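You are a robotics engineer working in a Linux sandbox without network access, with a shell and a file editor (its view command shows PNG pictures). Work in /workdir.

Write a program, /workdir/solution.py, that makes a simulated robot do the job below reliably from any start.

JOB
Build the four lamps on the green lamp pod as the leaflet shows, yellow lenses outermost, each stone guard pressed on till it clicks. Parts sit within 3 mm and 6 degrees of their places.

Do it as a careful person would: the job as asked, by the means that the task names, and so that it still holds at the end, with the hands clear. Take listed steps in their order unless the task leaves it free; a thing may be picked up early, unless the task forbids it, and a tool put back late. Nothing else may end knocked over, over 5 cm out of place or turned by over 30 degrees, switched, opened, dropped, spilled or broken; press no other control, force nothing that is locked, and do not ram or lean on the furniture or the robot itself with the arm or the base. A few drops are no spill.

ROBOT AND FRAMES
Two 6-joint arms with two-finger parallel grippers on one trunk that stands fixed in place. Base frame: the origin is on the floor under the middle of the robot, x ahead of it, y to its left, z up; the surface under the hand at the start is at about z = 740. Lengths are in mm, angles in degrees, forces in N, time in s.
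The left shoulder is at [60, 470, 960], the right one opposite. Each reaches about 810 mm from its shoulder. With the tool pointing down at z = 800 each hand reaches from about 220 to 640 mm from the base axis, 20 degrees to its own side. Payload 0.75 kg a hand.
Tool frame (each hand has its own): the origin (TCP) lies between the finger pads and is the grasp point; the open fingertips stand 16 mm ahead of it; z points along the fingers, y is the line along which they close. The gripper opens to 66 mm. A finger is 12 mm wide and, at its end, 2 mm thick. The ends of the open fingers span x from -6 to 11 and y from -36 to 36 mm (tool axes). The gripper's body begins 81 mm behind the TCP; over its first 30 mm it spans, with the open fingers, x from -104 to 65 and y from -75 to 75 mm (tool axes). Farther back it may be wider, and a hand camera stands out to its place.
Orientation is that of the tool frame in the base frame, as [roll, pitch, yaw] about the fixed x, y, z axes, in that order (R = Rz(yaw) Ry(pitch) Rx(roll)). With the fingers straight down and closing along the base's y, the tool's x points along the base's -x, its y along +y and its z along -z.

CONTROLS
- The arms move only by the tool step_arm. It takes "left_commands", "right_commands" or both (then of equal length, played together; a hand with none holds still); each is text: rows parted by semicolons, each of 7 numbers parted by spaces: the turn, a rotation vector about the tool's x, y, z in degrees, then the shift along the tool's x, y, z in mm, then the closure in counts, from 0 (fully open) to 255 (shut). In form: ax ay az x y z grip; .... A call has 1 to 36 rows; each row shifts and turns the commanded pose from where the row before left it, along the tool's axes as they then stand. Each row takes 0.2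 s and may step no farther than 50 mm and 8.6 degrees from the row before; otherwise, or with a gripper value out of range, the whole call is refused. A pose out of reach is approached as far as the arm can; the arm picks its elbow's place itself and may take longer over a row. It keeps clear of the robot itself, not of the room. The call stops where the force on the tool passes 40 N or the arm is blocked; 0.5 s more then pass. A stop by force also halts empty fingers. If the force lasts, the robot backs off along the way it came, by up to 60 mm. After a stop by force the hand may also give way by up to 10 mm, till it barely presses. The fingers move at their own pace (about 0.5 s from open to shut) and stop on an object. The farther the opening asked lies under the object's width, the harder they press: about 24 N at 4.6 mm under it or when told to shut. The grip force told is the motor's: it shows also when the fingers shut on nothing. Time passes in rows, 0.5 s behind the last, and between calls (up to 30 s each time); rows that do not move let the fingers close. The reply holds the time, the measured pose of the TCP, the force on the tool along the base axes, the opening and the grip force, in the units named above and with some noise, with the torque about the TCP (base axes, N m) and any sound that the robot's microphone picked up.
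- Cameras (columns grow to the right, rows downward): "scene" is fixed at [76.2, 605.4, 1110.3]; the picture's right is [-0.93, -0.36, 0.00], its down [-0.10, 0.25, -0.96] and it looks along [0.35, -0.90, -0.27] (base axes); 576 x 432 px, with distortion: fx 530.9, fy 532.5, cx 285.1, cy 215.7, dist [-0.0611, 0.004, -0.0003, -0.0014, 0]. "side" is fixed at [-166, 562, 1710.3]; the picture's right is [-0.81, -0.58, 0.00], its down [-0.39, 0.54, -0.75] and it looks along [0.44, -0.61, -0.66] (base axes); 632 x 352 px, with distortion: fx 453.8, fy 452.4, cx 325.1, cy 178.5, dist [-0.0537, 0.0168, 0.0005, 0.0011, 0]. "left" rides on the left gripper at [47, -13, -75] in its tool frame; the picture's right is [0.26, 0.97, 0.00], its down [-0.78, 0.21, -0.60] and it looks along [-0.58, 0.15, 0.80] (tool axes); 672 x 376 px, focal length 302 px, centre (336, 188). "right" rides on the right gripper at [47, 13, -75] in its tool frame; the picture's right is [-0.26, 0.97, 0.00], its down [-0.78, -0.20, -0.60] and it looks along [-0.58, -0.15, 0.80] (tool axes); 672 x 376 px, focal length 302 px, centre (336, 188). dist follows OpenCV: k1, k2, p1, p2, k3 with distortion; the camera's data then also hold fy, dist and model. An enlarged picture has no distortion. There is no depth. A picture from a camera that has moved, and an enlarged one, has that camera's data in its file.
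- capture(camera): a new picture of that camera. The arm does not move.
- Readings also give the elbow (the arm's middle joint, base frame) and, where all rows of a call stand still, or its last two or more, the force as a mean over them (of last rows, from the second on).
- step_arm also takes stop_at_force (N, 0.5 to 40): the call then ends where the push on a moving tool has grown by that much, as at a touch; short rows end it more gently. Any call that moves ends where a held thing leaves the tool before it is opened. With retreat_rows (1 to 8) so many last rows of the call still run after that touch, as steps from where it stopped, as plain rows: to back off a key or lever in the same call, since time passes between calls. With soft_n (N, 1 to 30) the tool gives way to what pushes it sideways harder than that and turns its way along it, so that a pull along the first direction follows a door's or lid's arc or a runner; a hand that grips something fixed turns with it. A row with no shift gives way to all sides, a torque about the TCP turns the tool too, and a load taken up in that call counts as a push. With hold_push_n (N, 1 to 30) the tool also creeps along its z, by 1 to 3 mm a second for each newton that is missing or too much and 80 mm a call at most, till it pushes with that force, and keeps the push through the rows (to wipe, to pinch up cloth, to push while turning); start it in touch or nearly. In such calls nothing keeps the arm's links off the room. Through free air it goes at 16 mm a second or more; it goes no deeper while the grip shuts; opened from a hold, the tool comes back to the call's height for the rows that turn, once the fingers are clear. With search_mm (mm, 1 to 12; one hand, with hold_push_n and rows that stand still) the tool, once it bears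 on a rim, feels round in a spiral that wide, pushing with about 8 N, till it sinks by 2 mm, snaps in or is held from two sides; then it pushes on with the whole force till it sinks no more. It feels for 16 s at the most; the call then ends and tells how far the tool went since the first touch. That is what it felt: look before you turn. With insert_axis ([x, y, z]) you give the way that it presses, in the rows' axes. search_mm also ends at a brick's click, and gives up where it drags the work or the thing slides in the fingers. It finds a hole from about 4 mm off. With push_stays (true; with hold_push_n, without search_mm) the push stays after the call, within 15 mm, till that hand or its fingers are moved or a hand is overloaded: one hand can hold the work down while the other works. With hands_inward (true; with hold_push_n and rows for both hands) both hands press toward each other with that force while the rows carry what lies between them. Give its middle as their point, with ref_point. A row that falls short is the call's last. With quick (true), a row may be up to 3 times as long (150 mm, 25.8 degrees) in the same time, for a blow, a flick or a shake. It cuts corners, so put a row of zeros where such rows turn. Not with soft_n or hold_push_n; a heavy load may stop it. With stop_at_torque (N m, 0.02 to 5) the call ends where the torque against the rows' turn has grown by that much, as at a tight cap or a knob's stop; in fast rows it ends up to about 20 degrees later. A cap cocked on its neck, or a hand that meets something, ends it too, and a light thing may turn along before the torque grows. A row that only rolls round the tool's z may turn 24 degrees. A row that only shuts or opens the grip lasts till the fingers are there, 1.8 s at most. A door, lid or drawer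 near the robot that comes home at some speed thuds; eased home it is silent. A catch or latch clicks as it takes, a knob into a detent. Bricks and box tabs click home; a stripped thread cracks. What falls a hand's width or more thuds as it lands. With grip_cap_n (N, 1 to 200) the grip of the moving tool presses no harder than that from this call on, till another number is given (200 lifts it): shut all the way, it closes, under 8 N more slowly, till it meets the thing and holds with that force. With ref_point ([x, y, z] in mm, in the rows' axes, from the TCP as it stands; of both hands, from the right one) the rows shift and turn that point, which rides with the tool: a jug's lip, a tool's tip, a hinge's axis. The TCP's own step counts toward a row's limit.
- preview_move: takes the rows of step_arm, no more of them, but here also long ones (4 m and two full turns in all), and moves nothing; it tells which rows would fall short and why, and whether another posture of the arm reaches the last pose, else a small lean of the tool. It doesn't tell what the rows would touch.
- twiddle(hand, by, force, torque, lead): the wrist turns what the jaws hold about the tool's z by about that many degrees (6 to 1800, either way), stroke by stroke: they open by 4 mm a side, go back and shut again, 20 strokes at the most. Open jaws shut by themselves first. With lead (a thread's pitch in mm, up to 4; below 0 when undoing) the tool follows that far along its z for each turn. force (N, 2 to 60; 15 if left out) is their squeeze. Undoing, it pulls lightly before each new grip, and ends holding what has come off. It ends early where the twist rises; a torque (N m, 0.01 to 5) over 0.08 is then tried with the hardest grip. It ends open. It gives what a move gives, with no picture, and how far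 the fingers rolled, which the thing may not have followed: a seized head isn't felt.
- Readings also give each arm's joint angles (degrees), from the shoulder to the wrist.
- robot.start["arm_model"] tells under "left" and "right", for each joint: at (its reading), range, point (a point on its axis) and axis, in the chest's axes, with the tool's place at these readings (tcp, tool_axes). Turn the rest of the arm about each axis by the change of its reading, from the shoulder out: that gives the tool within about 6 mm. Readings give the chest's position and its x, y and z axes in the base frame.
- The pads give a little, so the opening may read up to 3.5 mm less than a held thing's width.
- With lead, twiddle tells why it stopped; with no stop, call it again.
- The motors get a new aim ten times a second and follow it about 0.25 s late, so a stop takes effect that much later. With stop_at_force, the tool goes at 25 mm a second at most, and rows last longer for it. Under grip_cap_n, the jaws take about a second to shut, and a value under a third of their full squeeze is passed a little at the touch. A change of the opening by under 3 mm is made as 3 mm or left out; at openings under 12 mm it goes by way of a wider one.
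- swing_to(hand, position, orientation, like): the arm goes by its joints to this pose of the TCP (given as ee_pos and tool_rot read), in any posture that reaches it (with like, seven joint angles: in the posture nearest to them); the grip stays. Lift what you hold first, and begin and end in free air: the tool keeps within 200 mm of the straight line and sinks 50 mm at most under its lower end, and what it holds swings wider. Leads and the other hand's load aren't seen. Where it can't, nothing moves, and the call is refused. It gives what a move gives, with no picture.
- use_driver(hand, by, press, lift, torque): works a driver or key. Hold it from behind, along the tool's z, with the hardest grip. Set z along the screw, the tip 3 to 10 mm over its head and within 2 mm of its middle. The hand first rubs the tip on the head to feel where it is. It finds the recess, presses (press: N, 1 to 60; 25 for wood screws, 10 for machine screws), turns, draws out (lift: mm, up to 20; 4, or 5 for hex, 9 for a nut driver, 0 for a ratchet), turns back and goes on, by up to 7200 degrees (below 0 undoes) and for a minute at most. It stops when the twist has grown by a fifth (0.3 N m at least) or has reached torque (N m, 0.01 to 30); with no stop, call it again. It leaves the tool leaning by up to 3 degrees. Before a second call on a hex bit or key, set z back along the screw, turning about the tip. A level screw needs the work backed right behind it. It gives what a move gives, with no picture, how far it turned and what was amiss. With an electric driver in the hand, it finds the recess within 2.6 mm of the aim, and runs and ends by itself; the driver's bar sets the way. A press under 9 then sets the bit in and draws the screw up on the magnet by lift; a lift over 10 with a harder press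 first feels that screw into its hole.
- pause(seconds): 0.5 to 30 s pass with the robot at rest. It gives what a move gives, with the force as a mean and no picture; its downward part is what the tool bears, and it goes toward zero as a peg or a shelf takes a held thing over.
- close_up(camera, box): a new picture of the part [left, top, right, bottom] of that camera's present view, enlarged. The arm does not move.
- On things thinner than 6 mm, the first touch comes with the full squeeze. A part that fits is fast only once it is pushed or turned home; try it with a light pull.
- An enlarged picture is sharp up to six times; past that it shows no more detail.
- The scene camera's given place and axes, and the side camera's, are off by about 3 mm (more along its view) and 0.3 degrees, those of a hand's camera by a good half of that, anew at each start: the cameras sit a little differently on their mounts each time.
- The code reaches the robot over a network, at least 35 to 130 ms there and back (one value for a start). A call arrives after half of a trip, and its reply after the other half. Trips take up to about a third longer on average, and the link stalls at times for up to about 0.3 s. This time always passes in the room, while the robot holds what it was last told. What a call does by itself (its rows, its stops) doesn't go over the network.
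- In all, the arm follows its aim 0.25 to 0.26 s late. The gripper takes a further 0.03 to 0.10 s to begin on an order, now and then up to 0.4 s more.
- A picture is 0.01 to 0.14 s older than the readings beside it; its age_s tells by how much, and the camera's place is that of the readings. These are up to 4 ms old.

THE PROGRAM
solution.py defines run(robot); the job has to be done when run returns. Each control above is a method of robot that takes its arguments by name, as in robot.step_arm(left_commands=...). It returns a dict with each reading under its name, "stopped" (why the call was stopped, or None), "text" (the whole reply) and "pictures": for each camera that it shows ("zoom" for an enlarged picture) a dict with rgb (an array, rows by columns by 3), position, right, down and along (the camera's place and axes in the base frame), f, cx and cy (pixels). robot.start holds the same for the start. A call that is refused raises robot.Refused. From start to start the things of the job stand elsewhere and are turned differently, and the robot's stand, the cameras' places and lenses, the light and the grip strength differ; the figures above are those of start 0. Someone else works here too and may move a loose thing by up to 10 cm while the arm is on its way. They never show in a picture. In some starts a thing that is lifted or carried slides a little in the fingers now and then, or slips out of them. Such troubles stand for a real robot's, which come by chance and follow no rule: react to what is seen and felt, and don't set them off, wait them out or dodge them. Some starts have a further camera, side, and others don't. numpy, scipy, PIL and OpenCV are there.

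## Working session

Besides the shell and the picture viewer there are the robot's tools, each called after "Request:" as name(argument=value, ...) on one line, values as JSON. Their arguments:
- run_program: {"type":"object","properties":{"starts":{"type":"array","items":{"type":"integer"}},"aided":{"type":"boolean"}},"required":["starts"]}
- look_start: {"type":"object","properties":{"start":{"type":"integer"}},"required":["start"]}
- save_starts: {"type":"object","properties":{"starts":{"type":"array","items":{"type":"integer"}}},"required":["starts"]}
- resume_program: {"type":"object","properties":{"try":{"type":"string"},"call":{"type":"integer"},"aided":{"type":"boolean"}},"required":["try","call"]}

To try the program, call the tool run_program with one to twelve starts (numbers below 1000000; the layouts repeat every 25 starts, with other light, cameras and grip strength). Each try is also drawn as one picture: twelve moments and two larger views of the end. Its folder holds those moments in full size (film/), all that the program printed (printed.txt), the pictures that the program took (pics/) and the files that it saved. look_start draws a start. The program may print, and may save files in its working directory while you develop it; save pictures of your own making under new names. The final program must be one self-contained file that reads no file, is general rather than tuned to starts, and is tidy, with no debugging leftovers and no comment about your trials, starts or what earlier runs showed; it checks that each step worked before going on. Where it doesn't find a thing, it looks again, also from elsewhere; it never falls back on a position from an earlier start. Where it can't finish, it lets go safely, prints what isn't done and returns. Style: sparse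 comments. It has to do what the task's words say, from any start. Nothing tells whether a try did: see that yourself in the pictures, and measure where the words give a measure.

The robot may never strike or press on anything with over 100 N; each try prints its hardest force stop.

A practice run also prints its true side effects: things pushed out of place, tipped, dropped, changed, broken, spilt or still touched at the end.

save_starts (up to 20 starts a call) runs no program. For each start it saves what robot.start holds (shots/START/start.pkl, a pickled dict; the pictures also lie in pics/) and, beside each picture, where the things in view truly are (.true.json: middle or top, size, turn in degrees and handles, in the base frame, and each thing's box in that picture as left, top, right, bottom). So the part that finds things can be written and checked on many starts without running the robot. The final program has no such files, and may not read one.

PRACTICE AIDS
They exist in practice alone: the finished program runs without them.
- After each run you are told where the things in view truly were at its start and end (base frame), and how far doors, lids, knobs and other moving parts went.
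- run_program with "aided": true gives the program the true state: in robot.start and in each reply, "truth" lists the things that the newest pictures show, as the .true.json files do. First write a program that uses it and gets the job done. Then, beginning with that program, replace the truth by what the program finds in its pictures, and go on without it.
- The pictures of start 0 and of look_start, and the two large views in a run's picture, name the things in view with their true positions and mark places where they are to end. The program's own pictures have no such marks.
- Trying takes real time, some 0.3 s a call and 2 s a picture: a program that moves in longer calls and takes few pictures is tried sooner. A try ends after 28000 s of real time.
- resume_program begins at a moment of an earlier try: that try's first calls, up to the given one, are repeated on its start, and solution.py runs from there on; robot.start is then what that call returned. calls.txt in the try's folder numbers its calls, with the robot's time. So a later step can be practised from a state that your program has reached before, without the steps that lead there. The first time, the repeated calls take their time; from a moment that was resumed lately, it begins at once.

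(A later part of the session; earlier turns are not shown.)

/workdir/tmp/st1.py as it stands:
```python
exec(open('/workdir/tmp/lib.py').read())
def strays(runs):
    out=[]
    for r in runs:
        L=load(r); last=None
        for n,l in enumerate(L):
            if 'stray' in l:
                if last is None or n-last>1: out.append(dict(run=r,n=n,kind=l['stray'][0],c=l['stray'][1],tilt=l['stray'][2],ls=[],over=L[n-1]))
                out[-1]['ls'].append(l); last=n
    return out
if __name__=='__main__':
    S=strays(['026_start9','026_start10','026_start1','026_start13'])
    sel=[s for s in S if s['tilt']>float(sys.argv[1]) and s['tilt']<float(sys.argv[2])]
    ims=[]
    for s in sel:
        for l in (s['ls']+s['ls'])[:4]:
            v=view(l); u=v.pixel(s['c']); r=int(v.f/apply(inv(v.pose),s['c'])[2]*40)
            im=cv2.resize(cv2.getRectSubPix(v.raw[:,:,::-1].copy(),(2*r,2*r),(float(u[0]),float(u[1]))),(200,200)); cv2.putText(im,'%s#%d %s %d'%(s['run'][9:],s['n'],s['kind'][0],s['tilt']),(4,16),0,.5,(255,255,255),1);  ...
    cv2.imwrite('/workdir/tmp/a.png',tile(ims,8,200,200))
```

```bash
cd /workdir && head -c 29000 dev/e_job.py
```

```text
STEPS = [['reflector'] * 4, ['yellow', 'white', 'white', 'yellow'], ['guard'] * 4]
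NAMES = {'reflector': 'reflector', 'yellow': 'yellow lens', 'white': 'white lens', 'guard': 'stone guard'}
# The point of the tool that bears on a part, and how far the fingertips stay over the part's base.
PAD = np.array([3, 0, 11.5])
GRIP_HEIGHT = {'reflector': 2, 'yellow': 1.5, 'white': 1.5, 'guard': 8}
# A cap comes in slanted, so that its low inner edge hooks on the rim below: the edge's radius and the slant.
HOOK = {'reflector': (0, 0), 'yellow': (15.5, 12), 'white': (15.5, 12), 'guard': (18, 7)}
SLANTED_WAY = np.array([[-11, -3, 10], [-7, -1, 4], [-3.5, 0, -.5], [.3, 0, -4.3]])
LEVEL_WAY = np.array([[-7, -3, 12], [-4, -1.5, 7], [-2.5, -.6, 4], [-1.5, -.3, 1.5], [-.8, -.3, -1]])
DITHER = np.array([[0, 0, 0], [-.9, -.5, 0], [.9, -.5, 0], [0, 1, 0]])
# A part has gone in when it is less than so high over its seat.
ENGAGED = {'reflector': 4.5, 'yellow': 4.2, 'white': 4.2, 'guard': 7}
# The share of a part's outline that has to show, and the merit that a pose found from several sides needs.
CLEAR = {'socket': .7, 'reflector': .45, 'yellow': .65, 'white': .65, 'guard': .5}
SURE = {'reflector': 1.85, 'yellow': 1.42, 'white': 1.42, 'guard': 1.6}
LEANS = sorted(range(-28, 45, 4), key=lambda lean: abs(lean - 6))
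TURNS = (0, 15, -15, 30, -30, 45, -45, 60, -60)
WORST = 12.
# A part that is let go with no more tilt than this falls upright.
RIGHTS_ITSELF = 52


def grasp_pose(kind, p, azimuth, lean, slant=0):
    R = attitude(0, lean)
    grasp = frame((GRIP_HEIGHT[kind] - (R @ (fingertip(lean) - PAD))[2]) * UP - R @ PAD, R)
    return frame(p, spin(azimuth) @ rot([0, -slant, 0])) @ grasp


def drawn_back(T):
    return T @ frame([0, 0, -55])


def diameter(kind):
    return 2 * SHAPES[kind].radius


def level_lean(held):
    """The hand's lean at which the part that it holds is upright."""
    return np.degrees(np.arctan2(-held[0, 2], -held[2, 2]))


def can_right(held):
    return -40 - RIGHTS_ITSELF < level_lean(held) < 88 + RIGHTS_ITSELF


class Job:
    def __init__(self, robot):
        self.right, self.left = Arm(robot, 'right'), Arm(robot, 'left')
        self.arm, self.table, self.stations = self.left, None, None
        self.done, self.last_seen = [], {}
        self.begun, self.clicks_before = None, 0

    # Moving about

    def use(self, arm):
        if arm is not self.arm:
            self.travel(self.arm.home)
            self.arm = arm
        if not arm.sights:
            self.calibrate()

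    def travel(self, goal):
        """Go to a pose, no higher on the way than the things on the table ask."""
        arm = self.arm
        if goal is None:
            raise Upset('there is no place to look from')
        if not arm.in_step:
            arm.get_in_step()
        start, end = arm.pose, arm.joints_for(goal)
        cloud = hand_cloud(max(arm.width, 66 * (1 - arm.grip / 255)))
        if arm.kind:
            cloud = np.vstack([cloud, apply(arm.held, SHAPES[arm.kind].cloud[::4])])
        shares = np.linspace(0, 1, 2 + int(max(norm((goal - start)[:3, 3]) / 25, abs(end - arm.q).max() / 6)))
        heights = start[2, 3] + shares * (goal - start)[2, 3]

        def room(q):
            X = apply(arm.true_pose(q), cloud)
            return min(self.table.clearance(X), X[:, 2].min() - TABLE) if self.table else np.inf

        needs = np.minimum(min(16, room(end) - 2), room(arm.q) - 2 + 30 * np.arange(len(shares)))
        for level in np.arange(heights.min(), 1100, 10):
            way = [arm.at_height(arm.q + s * (end - arm.q), max(level, z)) for s, z in zip(shares, heights)]
            if all(room(q) >= need for q, need in zip(way, needs)):
                break
        else:
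            raise Upset('there is no free way for the hand')
        way = [q for q, before in zip(way + [end], [arm.q] + way) if abs(q - before).max() > .05]
        if way:
            before = ([arm.q] + way)[-2]
            arm.follow(way[:-1] + [before + s * (end - before) for s in (.5, .8, .95, 1)], hold=2)

    def vantage(self, target, distance, turn, lean):
        """A pose within reach that shows the target about as asked, or None."""
        arm = self.arm
        for k in range(11):
            T = arm.viewpoint(target, distance + 25 * k, arm.azimuth(target) + arm.sign * turn * (1 - k / 10), lean + 2 * k, 21)
            if arm.margin(T) > 4 and self.table.clearance(apply(T, hand_cloud(66))) > 20:
                return T

    def views_of(self, target, distance, span):
        """Pictures from three sides, each about so many mm high."""
        arm, views = self.arm, []
        arm.set_grip(66)
        for turn, lean in ((-45, 20), (30, 20), (0, -10)):
            T = self.vantage(target, distance, turn, lean)
            if T is not None:
                self.travel(T)
                views.append(arm.look(target, 1.25 * norm(apply(T, arm.mount[:3, 3]) - target) / span))
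        return views

    # Finding the pod and the parts

    def spot_pod(self):
        """Look down from several places till the pod shows. Returns the view and the fit."""
        arm = self.arm
        arm.set_grip(66)
        for x, y, azimuth, lean in ((300, -200, 15, -8), (380, -200, 15, 0), (300, -300, 15, -8), (330, -100, 0, 0), (400, -280, 40, 10), (280, -380, 50, 0)):
            if arm is self.left:
                y, azimuth, lean = y + 330, azimuth - 55, lean + 15
            T = frame([x, y, 1050], attitude(azimuth, lean))
            if arm.margin(T) < 3:
                continue
            self.travel(T)
            if not arm.sights and not arm.measure_mount():
                continue
            guess, wood = find_pod(arm.look())
            if guess is not None:
                view, fit = self.see_pod(guess, 18, 4)
                if fit.cover > .5:
                    arm.wood = wood
                    return view, fit
        raise Upset('the lamp pod was not found')

    def see_pod(self, guess, reach, turn):
        arm, model = self.arm, Pod(self.table.tops if self.table else ['socket'] * 4)
        view = arm.look(guess[:3, 3], norm(apply(arm.pose, arm.mount[:3, 3]) - guess[:3, 3]) / 170)
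        steps = grid((reach, 1.2), (reach, 1.2), (0, 1), (0, 1), (0, 1), (turn, 1.5))
        return view, view.match(model, inv(view.pose) @ guess, steps, [10, 10, 10, 3, 3, 3])

    def calibrate(self):
        """Learn the arm's errors from views of the pod. The first arm also sets where the pod is."""
        arm, first = self.arm, self.table is None
        view, fit = self.spot_pod()
        pod = frame([*fit.p[:2], POD_TOP], spin(heading(fit.world))) if first else self.table.pod
        pod = arm.calibrate(view, fit, pod, first)
        if first:
            self.table = Table(pod)
        for distance, turn, lean in ((260, -45, 15), (230, -10, 10), (240, 20, 20), (170, 5, 32), (170, -25, 20), (300, -5, -5)):
            T = self.vantage(pod[:3, 3], distance, turn, lean)
            if T is not None:
                self.travel(T)
                view, fit = self.see_pod(pod, 18, 0)
                if fit.cover > .5 and fit.seen > .6:
                    pod = self.table.pod = arm.calibrate(view, fit, pod, first)
        if len(arm.sights) < 4:
            arm.sights = []
            raise Upset('the pod did not show from enough sides')
        if first:
            self.table = Table(pod)

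    def locate_pod(self):
        self.use(self.right)
        self.right.set_grip(66)
        self.travel(self.vantage(self.table.pod[:3, 3], 230, -10, 10))
        fit = self.see_pod(self.table.pod, 14, 6)[1]
        if fit.cover < .45:
            fit = self.spot_pod()[1]
        self.table.pod = frame([*fit.p[:2], POD_TOP], spin(heading(fit.world)))

    def survey(self):
        """Look over the work area, from places that were used least."""
        arm, table = self.right, self.table
        self.use(arm)
        arm.set_grip(66)
        cells = table.cells[::4, ::4][table.in_work_area(table.cells[::4, ::4])]
        if self.stations is None:
            poses = [frame([x, table.pod[1, 3] + y, z], attitude(azimuth, lean)) for x in (250, 340, 430) for y in range(-300, 181, 120)
                     for z in (980, 1060) for azimuth in (-15, 15, 50) for lean in (-15, -3, 9)]
            self.stations = [[T, 1.] for T in poses if arm.margin(T) > 4]
        shown = np.array([arm.shows(T, cells) for T, _ in self.stations])
        wanted = np.ones(len(cells))
        for _ in range(9):
            gains = shown @ wanted
            best = (gains * [weight for _, weight in self.stations]).argmax()
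            if gains[best] < 6:
                break
            self.travel(self.stations[best][0])
            table.note(Sorting(arm.look(), arm.wood))
            self.stations[best][1] *= .5
            wanted[shown[best]] = 0
        table.measure_room()

    def hunt(self, kind, near):
        """The pose of a part that has gone astray near a point, however it lies, or None."""
        arm, table, shape = self.right, self.table, SHAPES[kind]
        self.use(arm)
        centre = np.r_[near[:2], TABLE + 20]
        cells = centre + block((-130, 130, 66), (-130, 130, 66), (-14, 26, 11))
        cells = cells[(cells[:, 2] < TABLE + 26) | (norm(table.off_pod(cells), axis=1) < 15)]
        views = self.views_of(centre, 280, 400)
        score = sum(table.strangeness(Sorting(view, arm.wood), kind, cells) for view in views) / max(len(views), 1)
        score = score - norm(cells - centre, axis=1) / 1000
        for _ in range(3):
            p = cells[score.argmax()]
            views = self.views_of(p, 165, 105) if score.max() > .15 else []
            if len(views) < 2:
                return None
            T, merit = find_pose(views, shape, p)
            middle = apply(T, shape.middle)
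            if merit > SURE[kind] and all(other != kind or norm(middle - shape.middle - at) > 8 for other, at in table.stands()):
                return T
            score[norm(cells - p, axis=1) < 25] = 0

    # Choosing how to grip

    def best_turn(self, arm, kind, p, lean, but, bound=WORST):
        """The cost and azimuth of the best way to have the part at p in the hand with this lean."""
        placing, best = but in range(4), (np.inf, None)
        cloud = hand_cloud(diameter(kind) + (8 if placing else 14))
        for turn in TURNS:
            cost, azimuth = abs(turn) / (10 if placing else 20), arm.azimuth(p) + turn
            if cost >= min(bound, best[0]):
                break
            T = grasp_pose(kind, p, azimuth, lean, HOOK[kind][1] * placing)
            above = moved(T, 1.5 * arm.run_up(T) + 25 * UP)
            poses = [T, above] if placing else [T, above, drawn_back(T)]
            room = self.table.clearance(np.vstack([apply(pose, cloud) for pose in poses]), but)
            cost += (max(0, 6 - room) / 4 if placing else max(0, 10 - room) / 3) ** 2
            if cost < min(bound, best[0]):
                margin = min(arm.margin(pose) for pose in poses)
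                cost += max(0, 10 - margin) / 3 if margin > .5 else np.inf
                if cost < min(bound, best[0]):
                    best = cost, azimuth
        return best

    def best_grip(self, arm, kind, p, but, leans, bound=WORST):
        """The cost, azimuth and lean of the best grip, given what each lean costs."""
        best = np.inf, None, None
        for lean, cost in leans.items():
            if cost < bound:
                more, azimuth = self.best_turn(arm, kind, p, lean, but, bound - cost)
                if azimuth is not None:
                    best = cost + more, azimuth, lean
                    bound = best[0]
        return best

    def stray_grips(self, arm, kind, T):
        """Ways to grip a part that lies anyhow, as cost, arm, the tool's pose and the part's in the tool."""
        middle, axis, cloud = apply(T, SHAPES[kind].middle), T[:3, 2], hand_cloud(diameter(kind) + 12)
        for turn in range(-90, 91, 10):
            for lean in range(-42, 43, 7):
                R = attitude(arm.azimuth(middle) + turn, lean)
                roll = np.degrees(np.arcsin(R[:, 1] @ axis))
                if abs(roll) > 12:
                    continue
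                about = np.cross(axis, R[:, 1])
                R = rot(roll * about / norm(about)) @ R
                G = frame(middle - R @ PAD, R)
                G = moved(G, max(0, TABLE + 1.5 - apply(G, cloud)[:, 2].min()) * UP)
                held = inv(G) @ frame(T[:3, 3], np.column_stack([np.cross(R[:, 1], axis), R[:, 1], axis]))
                poses = [G, moved(G, 1.5 * arm.run_up(G) + 25 * UP), drawn_back(G)]
                room = self.table.clearance(np.vstack([apply(pose, cloud) for pose in poses]))
                margin = min(arm.margin(pose) for pose in poses)
                if margin > .5 and room > -3:
                    cost = abs(roll) / 6 + abs(turn) / 45 + abs(lean) / 30 + (max(0, 9 - room) / 3) ** 2 + max(0, 10 - margin) / 3
                    cost += max(0, abs(level_lean(held)) - 40) / 25 if can_right(held) else 10
                    yield cost + 5 * (arm is self.left), arm, G, held

    def plan_relay(self, parts, leans, bound):
        """The best way to set one of the parts where the right hand can grip it with one of the leans."""
        best, free = None, [p for p, room in self.table.free_spots()]
        for part in parts:
            spots = sorted(free, key=lambda p: norm(p - part.p))[::3]
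            for arm in (self.right, self.left):
                for lean in LEANS:
                    cost = 3 + abs(lean - 6) / 12 + (arm is self.left)
                    more, azimuth = self.best_turn(arm, part.kind, part.p, lean, part, bound - cost)
                    for spot in spots if azimuth is not None else ():
                        total = cost + more + norm(spot - part.p) / 200
                        if total + min(leans.values()) >= bound:
                            break
                        if arm.margin(grasp_pose(part.kind, spot, arm.azimuth(spot), lean)) > 4:
                            put, azimuth_there = self.best_turn(arm, part.kind, spot, lean, part, min(bound - total, 2))
                            total += put + self.best_grip(self.right, part.kind, spot, part, leans, bound - total - put)[0]
                            if total < bound:
                                bound, best = total, (arm, part, azimuth, lean, spot, azimuth_there)
        return best

    def choose(self, kind, k):
        """A part for lamp k, moved first if need be, with the hand's lean and its azimuths at the part and the lamp."""
        table, arm = self.table, self.right
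        ways = {lean: self.best_turn(arm, kind, table.socket(k) + SEAT[kind] * UP, lean, k) for lean in LEANS}
        leans = {lean: way[0] + abs(lean - 6) / 12 for lean, way in ways.items() if way[1] is not None}
        if not leans:
            raise Upset('the lamp is out of reach')
        leans = {lean: cost - min(leans.values()) for lean, cost in sorted(leans.items(), key=lambda item: item[1])}
        for _ in range(4):
            parts = [part for part in table.parts if part.kind == kind]
            if not parts:
                break
            grips = [self.best_grip(arm, kind, part.p, part, leans) for part in parts]
            (cost, azimuth, lean), part = min(zip(grips, parts), key=lambda pair: pair[0][0] + 2 * pair[1].misses)
            relay = self.plan_relay(parts, leans, min(cost, 2 * WORST)) if cost > 3.5 else None
            if relay:
                helper, part, azimuth, lean, spot, azimuth_there = relay
                self.use(helper)
                self.pick(part, azimuth, lean)
                self.set_down(self.release_pose(spot, azimuth_there, lean))
                table.parts.append(Part(kind, spot))
            elif azimuth is not None:
                return part, lean, azimuth, ways[lean][1]
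            else:
                break
        raise Upset('no %s was found within reach' % NAMES[kind])

    # Handling parts

    def pick(self, part, azimuth, lean):
        arm, kind, shape = self.arm, part.kind, SHAPES[part.kind]
        arm.set_grip(diameter(kind) + 14)
        self.travel(drawn_back(grasp_pose(kind, part.p, azimuth, lean)))
        view = arm.look(part.p + 6 * UP, 1.8)
        fit = view.match(shape, inv(view.pose) @ frame(part.p), grid((18, 1), (18, 1), (6, 3)), [10, 10, 5, 1, 1, .01])
        part.misses += 1
        self.last_seen[kind] = part.p
        if fit.cover < (.45 if kind == 'reflector' else .65) or Sorting(view, arm.wood).kind_at(fit.world) != kind:
            self.table.parts.remove(part)
            raise Upset('the %s is not where it was' % NAMES[kind])
        self.grasp(kind, grasp_pose(kind, fit.p, azimuth, lean), frame(fit.p, spin(azimuth)))
        self.table.parts.remove(part)
        arm.rise(30)

    def grasp(self, kind, goal, T):
        """Close the fingers, at the goal, on the part at pose T."""
        arm = self.arm
        hover = (apply(T, SHAPES[kind].cloud)[:, 2].max() + 6 - apply(goal, fingertip(leaning(goal)))[2]) * UP
        arm.settle(moved(goal, hover))
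        for share in (.4, 0):
            arm.shift((goal[:3, 3] + share * hover - arm.pose[:3, 3]) * [.5, .5, 1], step=6, hold=1)
        arm.open_to(0)
        if not -4 < arm.width - diameter(kind) < 2:
            raise Upset('the grip on the %s missed' % NAMES[kind])
        arm.kind, arm.held = kind, inv(arm.pose) @ T
        arm.held[1, 3] = 0

    def release(self, wider):
        arm = self.arm
        self.last_seen[arm.kind] = (arm.pose @ arm.held)[:3, 3]
        arm.open_to(diameter(arm.kind) + wider)
        arm.kind = arm.held = None
        arm.rise(45)

    def release_pose(self, spot, azimuth, lean):
        """The tool's lowest pose with the held part over the spot."""
        arm, R = self.arm, attitude(azimuth, lean)
        T, cloud = frame(spot - R @ PAD, R), hand_cloud(diameter(arm.kind) + 14)
        part, hand = apply(T @ arm.held, SHAPES[arm.kind].cloud)[:, 2], apply(T, cloud)[:, 2] - np.where(cloud[:, 2] < 0, 8, 1)
        return moved(T, (TABLE - min(part.min(), hand.min())) * UP)

    def set_down(self, T):
        arm = self.arm
        self.travel(moved(T, 1.5 * arm.run_up(T) + 20 * UP))
        arm.settle(moved(T, 10 * UP), tolerance=4)
        arm.shift((T[2, 3] - arm.pose[2, 3]) * UP, step=4, hold=2)
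        self.release(14)

    def put_aside(self):
        """Set the held part down where there is most room, upright if the hand can lean that far."""
        arm, table, cloud = self.arm, self.table, hand_cloud(55)
        level, rightable = level_lean(arm.held), can_right(arm.held)
        middle = table.pod[:3, 3] * [.6, 1, 1]
        spots = sorted(table.free_spots(), key=lambda spot: norm(spot[0] - middle) / 8 - min(spot[1], 90))
        leans = sorted(range(-40, 89, 2), key=lambda lean: abs(lean - level) + 2 * max(0, lean - 50) if rightable else abs(lean))
        for lean in [lean for lean in leans if not rightable or abs(lean - level) <= RIGHTS_ITSELF][:12]:
            for spot, _ in spots[:60]:
                for turn in (0, 40, -40, 80, -80):
                    T = self.release_pose(spot, arm.azimuth(spot) + turn, lean)
                    if arm.margin(T) > 6 and table.clearance(apply(T, cloud)) > 15:
                        return self.set_down(T)
        raise Upset('there is no room to set the %s down' % NAMES[arm.kind])

    def rescue(self, kind, T):
        """Take up a part that lies askew, upside down or hemmed in, and put it aside."""
        grips = [grip for arm in (self.right, self.left) for grip in self.stray_grips(arm, kind, T)]
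        if not grips:
            raise Upset('the stray %s is out of reach' % NAMES[kind])
        _, arm, goal, held = min(grips, key=lambda grip: grip[0])
        self.use(arm)
        arm.set_grip(diameter(kind) + 12)
        self.travel(drawn_back(goal))
        view = arm.look(goal[:3, 3], 1.6)
        fit = view.match(SHAPES[kind], inv(view.pose) @ goal @ held, grid((12, .8), (12, .8), (9, 1.5)), [5, 5, 5, 2, 2, .01])
        if fit.cover < CLEAR[kind] - .1:
            raise Upset('the stray %s does not show' % NAMES[kind])
        goal = moved(goal, apply(fit.world, SHAPES[kind].middle) - apply(goal @ held, SHAPES[kind].middle))
        self.grasp(kind, goal, goal @ held)
        arm.rise(30)
        self.put_aside()

    # Putting parts on the lamps

    def see_held(self):
        """Measure anew how the part sits in the fingers. Returns the view with the part blanked out."""
        arm, shape = self.arm, SHAPES[self.arm.kind]
        if arm.width < diameter(arm.kind) - 5:
            raise Upset('the %s has slipped out' % NAMES[arm.kind])
        view, prior, middle = arm.look(apply(arm.pose @ arm.held, 6 * UP), 1.5), inv(arm.mount) @ arm.held, frame(6 * UP)
        fits = {turn: view.match(shape, prior @ middle @ frame(R=rot([0, turn, 0])) @ inv(middle), grid((6, .6), (0, 1), (6, .6)),
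                                 [3, .7, 3, .7, 5, .01]) for turn in range(-32, 33, 8)}
        fit = fits[max(fits, key=lambda turn: fits[turn].cover - .1 * (turn != 0))]
        if fit.cover < .4:
            raise Upset('the %s does not sit right in the fingers' % NAMES[arm.kind])
        arm.held = arm.mount @ fit.local
        view.hide(apply(fit.local, shape.cloud), 3)
        return view

    def aim_at(self, k, T):
        """The middle of lamp k on the pod's top, seen from just over the pose T at which the hand will be there."""
        arm, table, below = self.right, self.table, self.table.tops[k]
        self.use(arm)
        arm.set_grip(66)
        self.travel(moved(T, 32 * UP))
        seat = table.socket(k) + SEAT[below] * UP
        view = arm.look(seat + 6 * UP, 2)
        fit = view.match(SHAPES[below], inv(view.pose) @ frame(seat), grid((12, .5), (12, .5)), [3, 3, .7, .5, .5, .01])
        if fit.cover < CLEAR[below] or fit.seen < .5:
            raise Upset('lamp %d does not look as it should' % (k + 1))
        table.pod[:2, 3] += (fit.p - seat)[:2]
        return fit.p - SEAT[below] * UP

    def place(self, k, centre, azimuth):
        """Put the held part on lamp k, anew while it lands on top instead of going in. Returns whether it went in."""
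        arm, table, kind = self.arm, self.table, self.arm.kind
        radius, slant = HOOK[kind]
        Z, edge, way = spin(azimuth), np.array([-radius, 0, 0]), SLANTED_WAY if slant else LEVEL_WAY
        R, rim = Z @ rot([0, -slant, 0]), Z @ [.5 - radius, 0, RIM[table.tops[k]]]

        def pose(step):
            return frame(centre + rim + Z @ step - R @ edge, R) @ inv(arm.held)

        def come_near():
            for _ in range(3):
                T = pose(way[0])
                if arm.margin(pose(way[-1])) < -2:
                    break
                self.travel(moved(T, 1.5 * arm.run_up(T)))
                arm.glide(T)
                view = self.see_held()
                if norm(rotvec(T[:3, :3].T @ pose(way[0])[:3, :3])) < 4:
                    fit = view.match(Pod(table.tops), inv(view.pose) @ table.pod, grid((6, .7), (6, .7)), [3, 3, .7, .5, .5, 1])
                    return apply(fit.world, [0, SOCKETS[k], 0]), fit.cover
            raise Upset('the %s has turned in the fingers' % NAMES[kind])

        seen, cover = come_near()
        if cover < .3:
            raise Upset('the pod has been moved')
        offset, went_in = centre - seen, False
        for tries, dither in enumerate(DITHER):
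            if tries:
                arm.rise(15)
                centre[:2] = (come_near()[0] + offset)[:2]
            for step in way[1:] + dither:
                arm.shift(np.clip(centre + rim + Z @ step - apply(arm.pose @ arm.held, edge), -6, 6), step=3, hold=1)
            went_in = self.lower(pose(way[-1] + dither)[:3, 3], centre[2] + SEAT[kind], 4 if slant else 1.5) < ENGAGED[kind]
            if went_in:
                break
        self.release(8)
        return went_in

    def lower(self, start, floor, push):
        """Lower the held part along its own axis, leaning on it lightly at the end. Returns how high it stays."""
        arm, lag, T = self.arm, self.arm.lag(), self.arm.pose
        point, axis = apply(arm.held, [0, 0, 5]), (T @ arm.held)[:3, 2]
        T = moved(T, np.clip(start - T[:3, 3], -.5, .5) * [1, 1, 0])
        first = height = (T @ arm.held)[2, 3] - floor
        stalled = 0
        while height > .3 and stalled < 2:
            force = push if stalled or height < 4.5 else 0
            arm.bear(moved(T, (max(height - 3.5, 0) - first) * axis), point, force, lag, step=3, hold=1)
            before, height = height, (arm.pose @ arm.held)[2, 3] - floor
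            stalled = stalled + 1 + (force >= 4) if before - height < .5 else 0
        return height

    def check(self, k, kind, went_in):
        """Look whether the part sits right on lamp k."""
        arm, table, shape = self.arm, self.table, SHAPES[kind]
        seat = table.socket(k) + SEAT[kind] * UP
        self.travel(self.vantage(seat + 8 * UP, 150, 0, 16))
        view = arm.look(seat + 8 * UP, 2)
        prior = inv(view.pose) @ frame(seat, spin(arm.azimuth(seat)))
        level = view.match(shape, prior, grid((12, .5), (12, .5)), [3, 3, .8, .6, .6, .01])
        free = view.match(shape, prior @ frame(3 * UP), grid((9, 1.5), (9, 1.5), (6, 3), (20, 10), (20, 10)), [3, 3, 3, 8, 8, .01])
        askew = free.cover > max(level.cover + .1, CLEAR[kind]) and (free.p[2] > seat[2] + 2.5 or tilt(free.world) > 6)
        if askew or not went_in or level.cover < CLEAR[kind] - .15:
            raise Upset('the %s does not sit right' % NAMES[kind])
        table.tops[k] = kind
        table.pod[:2, 3] += (level.p - seat)[:2]

    def press(self, top, width, pushes):
        """Push down on a point with the fingertips, harder each time, till there is a click."""
        arm, clicks = self.arm, self.arm.clicks
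        azimuth = arm.azimuth(top)

        def pose(lean):
            return frame(top - attitude(azimuth, lean) @ fingertip(lean), attitude(azimuth, lean))

        lean = max(range(4, 49, 2), key=lambda lean: min(arm.margin(pose(lean)), 12) - lean / 20)
        T, tip = pose(lean), fingertip(lean)
        arm.set_grip(width)
        self.travel(moved(T, 1.5 * arm.run_up(T) + 20 * UP))
        arm.settle(moved(T, 6 * UP), tip)
        lag = arm.lag()
        for push in pushes:
            arm.bear(T, tip, push, lag, step=5, hold=2)
            if arm.clicks > clicks:
                break
        arm.bear(arm.pose, tip, 0, lag, step=12, hold=1)
        arm.rise(30)

    def put_on(self, kind, k):
        table, arm = self.table, self.right
        if table.tops[k] != kind:
            part, lean, azimuth, azimuth_there = self.choose(kind, k)
            centre = self.aim_at(k, grasp_pose(kind, table.socket(k) + SEAT[kind] * UP, azimuth_there, lean, HOOK[kind][1]))
            self.begun, self.clicks_before = (k, kind), arm.clicks
            self.pick(part, azimuth, lean)
            self.check(k, kind, self.place(k, centre, azimuth_there))
        if kind == 'guard' and arm.clicks == self.clicks_before:
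            self.press(table.socket(k) + SHAPES[kind].height * UP, 34, (4, 10, 15, 20, 25, 30, 34))
            if arm.clicks == self.clicks_before:
                raise Upset('the stone guard did not click')
        self.done.append((k, kind))
        self.begun = None

    # Upsets

    def lacking(self):
        """The kinds of which fewer parts are accounted for than the job has."""
        known = [kind for _, kind in self.done] + [part.kind for part in self.table.parts]
        if self.begun and self.table.tops[self.begun[0]] == self.begun[1]:
            known.append(self.begun[1])
        return [kind for kind in NAMES if known.count(kind) < sum(STEPS, []).count(kind)]

    def recover(self, kind, near):
        """Find a stray part and see to it that it sits on the lamp in hand or stands free. Returns whether it was found."""
        table, shape, nudged = self.table, SHAPES[kind], False
        for _ in range(6):
            T = self.hunt(kind, near)
            if T is None:
                return False
            self.last_seen[kind] = p = T[:3, 3]
            k = self.begun[0] if self.begun and self.begun[1] == kind and table.tops[self.begun[0]] != kind else None
            offset = p - table.socket(k) - SEAT[kind] * UP if k is not None else np.full(3, np.inf)
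            over_lamp = norm(offset[:2]) < 5 and tilt(T) < 15
            if over_lamp and (offset[2] < ENGAGED[kind] if kind == 'guard' else offset[2] < 2.5 and tilt(T) < 6):
                table.tops[k] = kind
                table.pod[:2, 3] += offset[:2]
                return True
            if tilt(T) < 5 and p[2] < TABLE + 5 and self.best_grip(self.right, kind, p, None, dict.fromkeys(LEANS, 0), 6)[1] is not None:
                table.parts.append(Part(kind, np.r_[p[:2], TAB
```

```bash
cd /workdir && tail -c +28800 dev/e_job.py; echo ------; cat dev/dbg.py; echo -----; cat dev/inject.py dev/x3.py
```

```text
            if tilt(T) < 5 and p[2] < TABLE + 5 and self.best_grip(self.right, kind, p, None, dict.fromkeys(LEANS, 0), 6)[1] is not None:
                table.parts.append(Part(kind, np.r_[p[:2], TABLE]))
                return True
            if over_lamp and not nudged:
                self.press(apply(T, shape.height * UP), 34 * (kind == 'guard'), (2, 4))
                nudged = True
            else:
                self.rescue(kind, T)
            near = self.last_seen[kind]
        raise Upset('the %s could not be set upright' % NAMES[kind])

    def let_go(self):
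        """Set down whatever the hand holds, and get it clear."""
        arm = self.arm
        if arm.kind:
            self.last_seen[arm.kind] = (arm.pose @ arm.held)[:3, 3]
            arm.send([], hold=3)
        if arm.kind and arm.width > diameter(arm.kind) - 5:
            arm.rise(30)
            return self.put_aside()
        arm.kind = arm.held = None
        if arm.pose[2, 3] < TABLE + 100:
            arm.open_to(max(arm.width + 6, 45))
            arm.rise(45)

    def take_stock(self):
        """Find the pod and every part: first where one was seen last, then all over the work area."""
        self.let_go()
        self.use(self.right)
        self.locate_pod()
        found = [self.recover(kind, self.last_seen[kind]) for kind in self.lacking() if kind in self.last_seen]
        if not any(found) or self.lacking():
            self.survey()
        for x, y in ((-30, 0), (-30, -230), (-30, 230), (-220, 0), (-220, -230), (-220, 230)):
            for kind in self.lacking():
                self.recover(kind, self.table.pod[:3, 3] + [x, y, 0])

    def attempt(self, action, *arguments):
        """Do a step, taking stock and trying anew after each upset."""
        for tries in range(8):
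            try:
                if tries:
                    self.take_stock()
                return action(*arguments)
            except (Upset, self.arm.robot.Refused) as trouble:
                print('Upset:', trouble)
        raise Upset('gave up')

    def build(self):
        self.attempt(self.use, self.right)
        self.attempt(self.survey)
        if self.lacking():
            self.attempt(self.take_stock)
        for kinds in STEPS:
            for k in (3, 2, 1, 0):
                self.attempt(self.put_on, kinds[k], k)
            self.attempt(self.locate_pod)
        self.travel(self.arm.home)


def run(robot):
    try:
        Job(robot).build()
    except Upset as trouble:
        print('Not done:', trouble)
------


import pickle, time, traceback
np.set_printoptions(precision=1, suppress=True, linewidth=220)
LOG = []; TXT = []; N = [0]; CUR = {}
def say(*a):
    TXT.append(' '.join(('%.2f' % x if isinstance(x, float) else str(x)) for x in a))
def draw(view, *fits, s=2):
    im = cv2.resize(view.raw[:, :, ::-1], None, fx=s, fy=s, interpolation=cv2.INTER_CUBIC)
    cs, _ = cv2.findContours(cv2.resize(view.hidden, None, fx=s, fy=s), cv2.RETR_LIST, cv2.CHAIN_APPROX_NONE); cv2.drawContours(im, cs, -1, (255, 120, 0), 1)
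    for f in fits:
        if f is None: continue
        for p in f.edges[0]: cv2.circle(im, (int(p[0] * s + 1), int(p[1] * s + 1)), 2, (0, 0, 255), -1)
        for p in f.edges[1]: cv2.circle(im, (int(p[0] * s + 1), int(p[1] * s + 1)), 2, (0, 255, 0), -1)
    return im
def callers():
    return [f.name for f in traceback.extract_stack() if f.name in Job.__dict__]
def wrap(cls, name, before=None, after=None):
    if name not in cls.__dict__: return
    f = cls.__dict__[name]
    def g(self, *a, **k):
        if before: before(self, *a, **k)
        r = f(self, *a, **k)
        if after: after(r, self, *a, **k)
        return r
    setattr(cls, name, g)
def on_look(v, A, *a, **k):
    tag = callers()[-1]; v.n = len(LOG)
    LOG.append(dict(tag=tag, pic=dict(rgb=cv2.imencode('.png', v.raw)[1], f=v.f, cx=v.centre[0] + .5, cy=v.centre[1] + .5), pose=v.pose, mount=A.mount, width=A.width, q=v.q, wood=A.wood, kind=A.kind, held=A.held, side=A.side, fits=[], call=N[0]))
def on_fit(f, v, model, *a, **k):
    c = callers()
    if not hasattr(v, 'n') or not c: return
    name = [k for k, s in SHAPES.items() if s is model]
    LOG[v.n]['fits'].append(dict(edges=f.edges, world=f.world, cover=f.cover, seen=f.seen, name=name, by=c[-1]))
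    if c[-1] not in ('survey', 'see_held', 'hunt'): say('   #%d' % v.n, c[-1], *name, f.p, 'tilt %.1f' % tilt(f.world), 'cov', float(f.cover), float(f.seen))
def on_send(r, A, *a, **k):
    c = callers(); J = CUR.get('job')
    if c and c[-1] in ('place', 'lower', 'press') and 'centre' in CUR:
        Z = spin(A.azimuth(CUR['centre']))
        p = apply(A.pose, A.held[:3, 3] if A.kind else fingertip(10))
        say('      ', c[-1], (p - CUR['centre']) @ Z, A.force @ Z, A.width, A.clicks)
def on_aim(r, J, *a): CUR['centre'] = r
class Spy:
    def __init__(self, robot): self.robot, self.start, self.Refused = robot, robot.start, robot.Refused
    def __getattr__(self, name):
        def call(**k):
            N[0] += 1; r = getattr(self.robot, name)(**k)
            x = {k: v for k, v in r.items() if not (k.startswith(('left_', 'right_', 'chest', 'right joints', 'left joints')) or k in ('text', 'truth', 'pictures', 'time', 'stops so far', 'taken') or 'times; it has' in k) and v is not None}
            if x: say('   !! call', N[0], callers()[-1:], str(x)[:400])
            return r
        return call
def trace():
    wrap(Arm, 'look', after=on_look); wrap(View, 'fit', after=on_fit); wrap(Arm, 'send', after=on_send); wrap(Job, 'aim_at', after=on_aim)
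    wrap(Job, 'put_on', lambda J, kind, k: (CUR.pop('centre', 0), say('PUT', kind, k, 'call', N[0], 'pod', untwist(J.table.pod)[[0, 1, 5]], 't %.0f' % (time.time() - CUR['t0']))))
    wrap(Job, 'pick', lambda J, part, az, lean: say('  pick', J.arm.side, part.kind, part.p, 'turn %.0f' % (az - J.arm.azimuth(part.p)), 'lean', lean))
    wrap(Job, 'grasp', lambda J, kind, G, T: say('   grasp at', G[:3, 3], 'turn %.0f lean %.0f' % (heading(G) - J.arm.azimuth(G[:3, 3]), leaning(G))), lambda r, J, kind, G, T: say('   grasped', J.arm.width, untwist(inv(T) @ G @ J.arm.held), 'level %.0f' % level_lean(J.arm.held)))
    wrap(Job, 'hunt', lambda J, kind, near: say('  HUNT', kind, near, '#%d' % len(LOG), 'call', N[0]), lambda r, J, *a: say('  hunted', None if r is None else (r[:3, 3], 'tilt %.0f' % tilt(r))))
    wrap(Job, 'rescue', lambda J, kind, T: say('  RESCUE', kind, 'call', N[0]))
    wrap(Table, 'strangeness', lambda t, s, kind, X: LOG[s.view.n].update(hunt=(kind, X.astype(np.float32), t.pod.copy(), list(t.tops), [(p.kind, p.p) for p in t.parts])))
    plain = globals()['find_pose']
    def spy_pose(views, shape, p):
        T, merit = plain(views, shape, p); t = [x for x in CUR.get('truth') or [] if SHAPES[x[0]] is shape]
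        for v in views: LOG[v.n].update(examined=p, fits=[]); v.fit(shape, inv(v.pose) @ T, [2, 2, 2, 2, 2, .01])
        say('   examined #%d' % views[0].n, len(views), p, '->', apply(T, shape.middle), 'tilt %.0f' % tilt(T), 'merit', float(merit), 'true', *(min(t, key=lambda x: norm(x[1] - p))[1:] if t else ''))
        return T, merit
    globals()['find_pose'] = spy_pose
    wrap(Job, 'see_held', lambda J, *a: CUR.update(h=J.arm.held), lambda r, J, *a: (say('   held moved', untwist(inv(CUR['h']) @ J.arm.held), '#%d' % r.n, np.array([f['cover'] for f in LOG[r.n]['fits']]) * 100 // 1), LOG[r.n].update(fits=[f for f in LOG[r.n]['fits'] if np.allclose(f['world'], J.arm.pose @ J.arm.held)])))
    wrap(Job, 'set_down', lambda J, T: say('  set_down', T[:3, 3], 'turn %.0f lean %.0f' % (heading(T) - J.arm.azimuth(T[:3, 3]), leaning(T)), 'tilt %.0f' % tilt(T @ J.arm.held)))
    wrap(Job, 'place', lambda J, k, c, az: say('  place turn %.0f' % (az - J.arm.azimuth(J.table.socket(k))), c, 'pod', J.table.pod[:2, 3]))
    wrap(Job, 'survey', after=lambda r, J, *a: (say(' survey', *['%s(%d,%d)' % (p.kind[0], *p.p[:2]) for p in J.table.parts]), CUR.update(table=dict(J.table.__dict__, room=None, parts=[(p.kind, p.p) for p in J.table.parts]))))
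    wrap(Job, 'calibrate', after=lambda r, J: say(' calibrated', J.arm.side, J.arm.model[:6], len(J.arm.sights), untwist(J.table.pod)))
    wrap(Job, 'travel', after=lambda r, J, goal: CUR.setdefault('miss', []).append((J.arm.pose - goal)[:3, 3] @ spin(J.arm.azimuth(goal[:3, 3]))))
    wrap(Arm, 'settle', lambda A, *a, **k: CUR.update(n=N[0]), lambda r, A, *a, **k: CUR.setdefault('glides', []).append(N[0] - CUR['n']))
    wrap(Upset, '__init__'); Upset.__init__ = lambda e, text: (Exception.__init__(e, text), say('UPSET', text, 'call', N[0]))[0]
plain_run = run
def run(robot):
    trace(); CUR['t0'] = time.time()
    try: plain_run(Spy(robot))
    finally:
        if 'miss' in CUR: say('travel miss', np.mean(CUR['miss'], 0), np.std(CUR['miss'], 0), np.abs(CUR['miss']).max(0), 'glides', np.array(CUR.get('glides', [])))
        say('END call', N[0], 't %.0f' % (time.time() - CUR['t0']))
        open('log.txt', 'w').write('\n'.join(TXT) + '\n'); pickle.dump(LOG + [dict(tag='table', table=CUR.get('table'))], open('log.pkl', 'wb'))
-----


# ---- drop injection (practice only)
import random
DROP = dict(rows=None, p=.5, left=99, span=(3, 42), kinds=None)
def true_parts(reply):
    t = reply.get('truth') or []
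    t = t['things'] if isinstance(t, dict) else t
    names = {'reflector': 'reflector', 'yellow lamp lens': 'yellow', 'white lamp lens': 'white', 'stone guard': 'guard'}
    return [(names[x['name']], np.array(x['centre']), x['tilt']) for x in t if x['name'] in names]
plain_getattr = Spy.__getattr__
def spy_getattr(self, name):
    call = plain_getattr(self, name)
    def shot(**k):
        r = call(**k); CUR['truth'] = true_parts(r); return r
    if name in ('capture', 'close_up'): return shot
    if name != 'step_arm': return call
    def step(**k):
        (key, text), = k.items(); rows = text.split(';'); A = CUR['job'].arm
        if DROP['rows'] is None or not A.kind or A.grip < 255: return call(**k)
        if 'lower' in callers(): DROP['rows'] = None; return call(**k)
        i = DROP['rows']
        if i >= len(rows): DROP['rows'] -= len(rows); return call(**k)
        DROP['rows'] = None; DROP['left'] -= 1
        g = int(255 * (1 - (diameter(A.kind) + 7) / 66))
        rows = rows[:i] + [r.rsplit(' ', 1)[0] + ' %d' % g for r in rows[i:i + 2]]
        call(**{key: ';'.join(rows)})
        r = dict(call(**{key: '0 0 0 0 0 0 255'})); r['stopped'] = 'injected drop in ' + '/'.join(callers()[-2:])
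        return r
    return step
Spy.__getattr__ = spy_getattr
def arm_drop(r, J, *a):
    DROP['rows'] = random.randint(*DROP['span']) if DROP['left'] > 0 and random.random() < DROP['p'] and (not DROP['kinds'] or J.arm.kind in DROP['kinds']) else None
plain_trace = trace
def trace():
    plain_trace()
    wrap(Job, '__init__', lambda J, robot: (CUR.update(job=J), random.seed(str(robot.start['left_ee_pos']))))
    wrap(Job, 'grasp', after=arm_drop)
    wrap(Arm, 'look', after=lambda v, *a, **k: LOG[v.n].update(truth=CUR.get('truth')))

DROP.update(p=.45, left=6, span=(12, 42))
```

```bash
cd /workdir && cat tmp/rs.py tmp/sum.py tmp/lib.py tmp/s5.py; cat tmp/st2.py | head -60; ls runs | tail -20
```

```text
# python tmp/rs.py RUN [start] -> recovery digest
import sys,glob,re
for d in sorted(glob.glob(f'/workdir/runs/{sys.argv[1]}_start'+(sys.argv[2] if len(sys.argv)>2 else '*')),key=lambda d:int(d.split('start')[1])):
    try: L=open(d+'/log.txt').read().split('\n')
    except FileNotFoundError: print(d,'no log'); continue
    puts=[l for l in L if l.startswith('PUT')]
    pods=[[float(x) for x in re.search(r'pod \[(.*)\]',l).group(1).split()] for l in puts]
    print('==',d.split('/')[-1],'snaps',sum('snap' in l for l in L),'pod moved',[round(b-a) for a,b in zip(pods[0],pods[-1])] if pods else '', L[-2])
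    cur='';res=False
    for l in L:
        l=re.sub(r' +',' ',re.sub(r'(\d)\.\d?(?=[ \]])',r'\1',l)) if 'merit' not in l else re.sub(r' +',' ',re.sub(r'(\d)\.\d?(?=[ \]])',r'\1',l))
        if l.startswith('PUT'): cur=l.split(' call')[0][4:]; res=False
        if 'RESCUE' in l: res=True
        if l.startswith('UPSET'): print(cur,':',l.replace('UPSET ','').replace('the right arm stopped: ','')[:150])
        elif 'examined' in l or 'hunted None' in l or l.startswith(' survey') and cur or (res and ('grasp' in l or 'set_down' in l or ' rescue ' in l)): print('  ',l[:170])
    p=open(d+'/printed.txt').read()
    if 'Not done' in p or 'Traceback' in p: print('   PRINTED',p[-300:].split('\n')[-4:])
# python tmp/sum.py RUN -> digest of each start
import sys,glob,re
for d in sorted(glob.glob(f'/workdir/runs/{sys.argv[1]}_start*'),key=lambda d:int(d.split('start')[1])):
    try: L=open(d+'/log.txt').read().split('\n')
    except FileNotFoundError: print(d,'no log'); continue
    puts=[l for l in L if l.startswith('PUT')]
    pods=[[float(x) for x in re.search(r'pod \[(.*)\]',l).group(1).split()] for l in puts]
    print('==',d.split('/')[-1],len(puts),'puts, last',puts[-1].split(' call')[0] if puts else '', 'snaps',sum('snap' in l for l in L),'pod moved',[round(b-a) for a,b in zip(pods[0],pods[-1])] if pods else '', L[-2], 'relays',sum('set_down' in l for l in L), 'left' * any('calibrated left' in l for l in L))
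    cur=''; aims=0
    for l in L:
        if l.startswith('PUT'): cur=l.split(' call')[0][4:]; aims=0
        if re.search(r'#\d+ place',l):
            aims+=1
            if aims>1: print('   ',cur,': again',l.strip())
        if l.startswith('UPSET') or ('!!' in l and 'snap' not in l and 'stopped' not in l) or ('state' in l and 'seated' not in l): print('   ',cur,':',l.strip()[:200])
        m=re.search(r'held moved \[(.*?)\]',l)
        if m:
            v=[abs(float(x)) for x in m.group(1).split()]
            if max(v[:3])>3 or max(v[3:])>5: print('   ',cur,':',l.strip())
    p=open(d+'/printed.txt').read()
    if 'Not done' in p or 'Traceback' in p: print('   PRINTED',p[-120:].split('\n')[-3:])
import sys,glob
for f in ('a_geo','b_vis','c_arm','d_map','e_job','dbg'): exec(open(f'/workdir/dev/{f}.py').read())
sys.path[:0]=['/workdir/tmp']; from mont import tile
def load(run): return pickle.load(open(f'/workdir/runs/{run}/log.pkl','rb'))
def view(l,m=3):
    pic=dict(l['pic']); pic['rgb']=pic['rgb'] if pic['rgb'].ndim==3 else cv2.imdecode(pic['rgb'],1)
    v=View(pic,l['pose'],l['q'])
    for side in (-1,1): v.hide(apply(inv(l['mount']),finger_cloud(l['width'],side)),m)
    return v
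def crop(im,v,T,r=130):
    u=(v.project(apply(T,[0,0,8]))*2).astype(int); r=int(v.f/T[2,3]*27*2); return cv2.getRectSubPix(im,(2*r,2*r),(float(u[0]),float(u[1])))

import json
KIND={'reflector':'reflector','yellow lamp lens':'yellow','white lamp lens':'white','stone guard':'guard'}
def truth(s):
    T={}
    for f in glob.glob(f'/workdir/shots/{s%25}/pics/*.true.json'):
        t=json.load(open(f))
        for x in (t if isinstance(t,list) else t['things']):
            if x['name'] in KIND: T[tuple(x['centre'])]=KIND[x['name']]
    return [(k,np.array(p)) for p,k in T.items()]
# python tmp/s5.py RUN sel... ; sel = index or tag
exec(open('/workdir/tmp/lib.py').read())
import types
ims=[]
for a in sys.argv[1:]:
    if 'start' in a: L=load(a); run_=a; continue
    for n,l in enumerate(L):
        if 'pic' in l and (a==str(n) or a==l['tag'] or ('-' in a and int(a.split('-')[0])<=n<=int(a.split('-')[1]))):
            v=view(l); im=draw(v,*[types.SimpleNamespace(**f) for f in l['fits']]); cv2.putText(im,'%s #%d %s'%(run_[9:],n,l['tag']),(10,50),0,1.6,(255,255,255),3); ims.append(im)
n=len(ims); cols=1 if n==1 else 2 if n<=6 else 3 if n<=12 else 4; w=[0,1100,700,560,450][cols]
cv2.imwrite('/workdir/tmp/a.png',tile(ims,cols,w,int(w*.56)))
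import sys; src=open('/workdir/tmp/st1.py').read().split("if __name__")[0]; exec(src)
import time
S=strays(['026_start9','026_start10','026_start1','026_start13'])
rng=np.random.default_rng(int(sys.argv[2]) if len(sys.argv)>2 else 0)
for s in S[int(sys.argv[1])::2]:
    views=[view(l) for l in s['ls']]; sh=SHAPES[s['kind']]; t=time.time()
    T,c=find_pose(views,sh,s['c']+rng.normal(0,3,3))
    print(s['run'],s['n'],s['kind'],len(views),'true tilt',s['tilt'],'found %.0f'%tilt(T),apply(T,sh.middle)-s['c'],'cover %.2f'%c,'next %.2f'%max(r[1] for r in RES if r[0][:3,2]@T[:3,2]<.97),'%.1fs'%(time.time()-t),flush=True)
024_start16
024_start18
024_start3
024_start7
025_start1
025_start10
025_start13
025_start14
025_start16
025_start5
025_start7
025_start9
026_start1
026_start10
026_start13
026_start9
027_start1
027_start10
027_start13
027_start9
```

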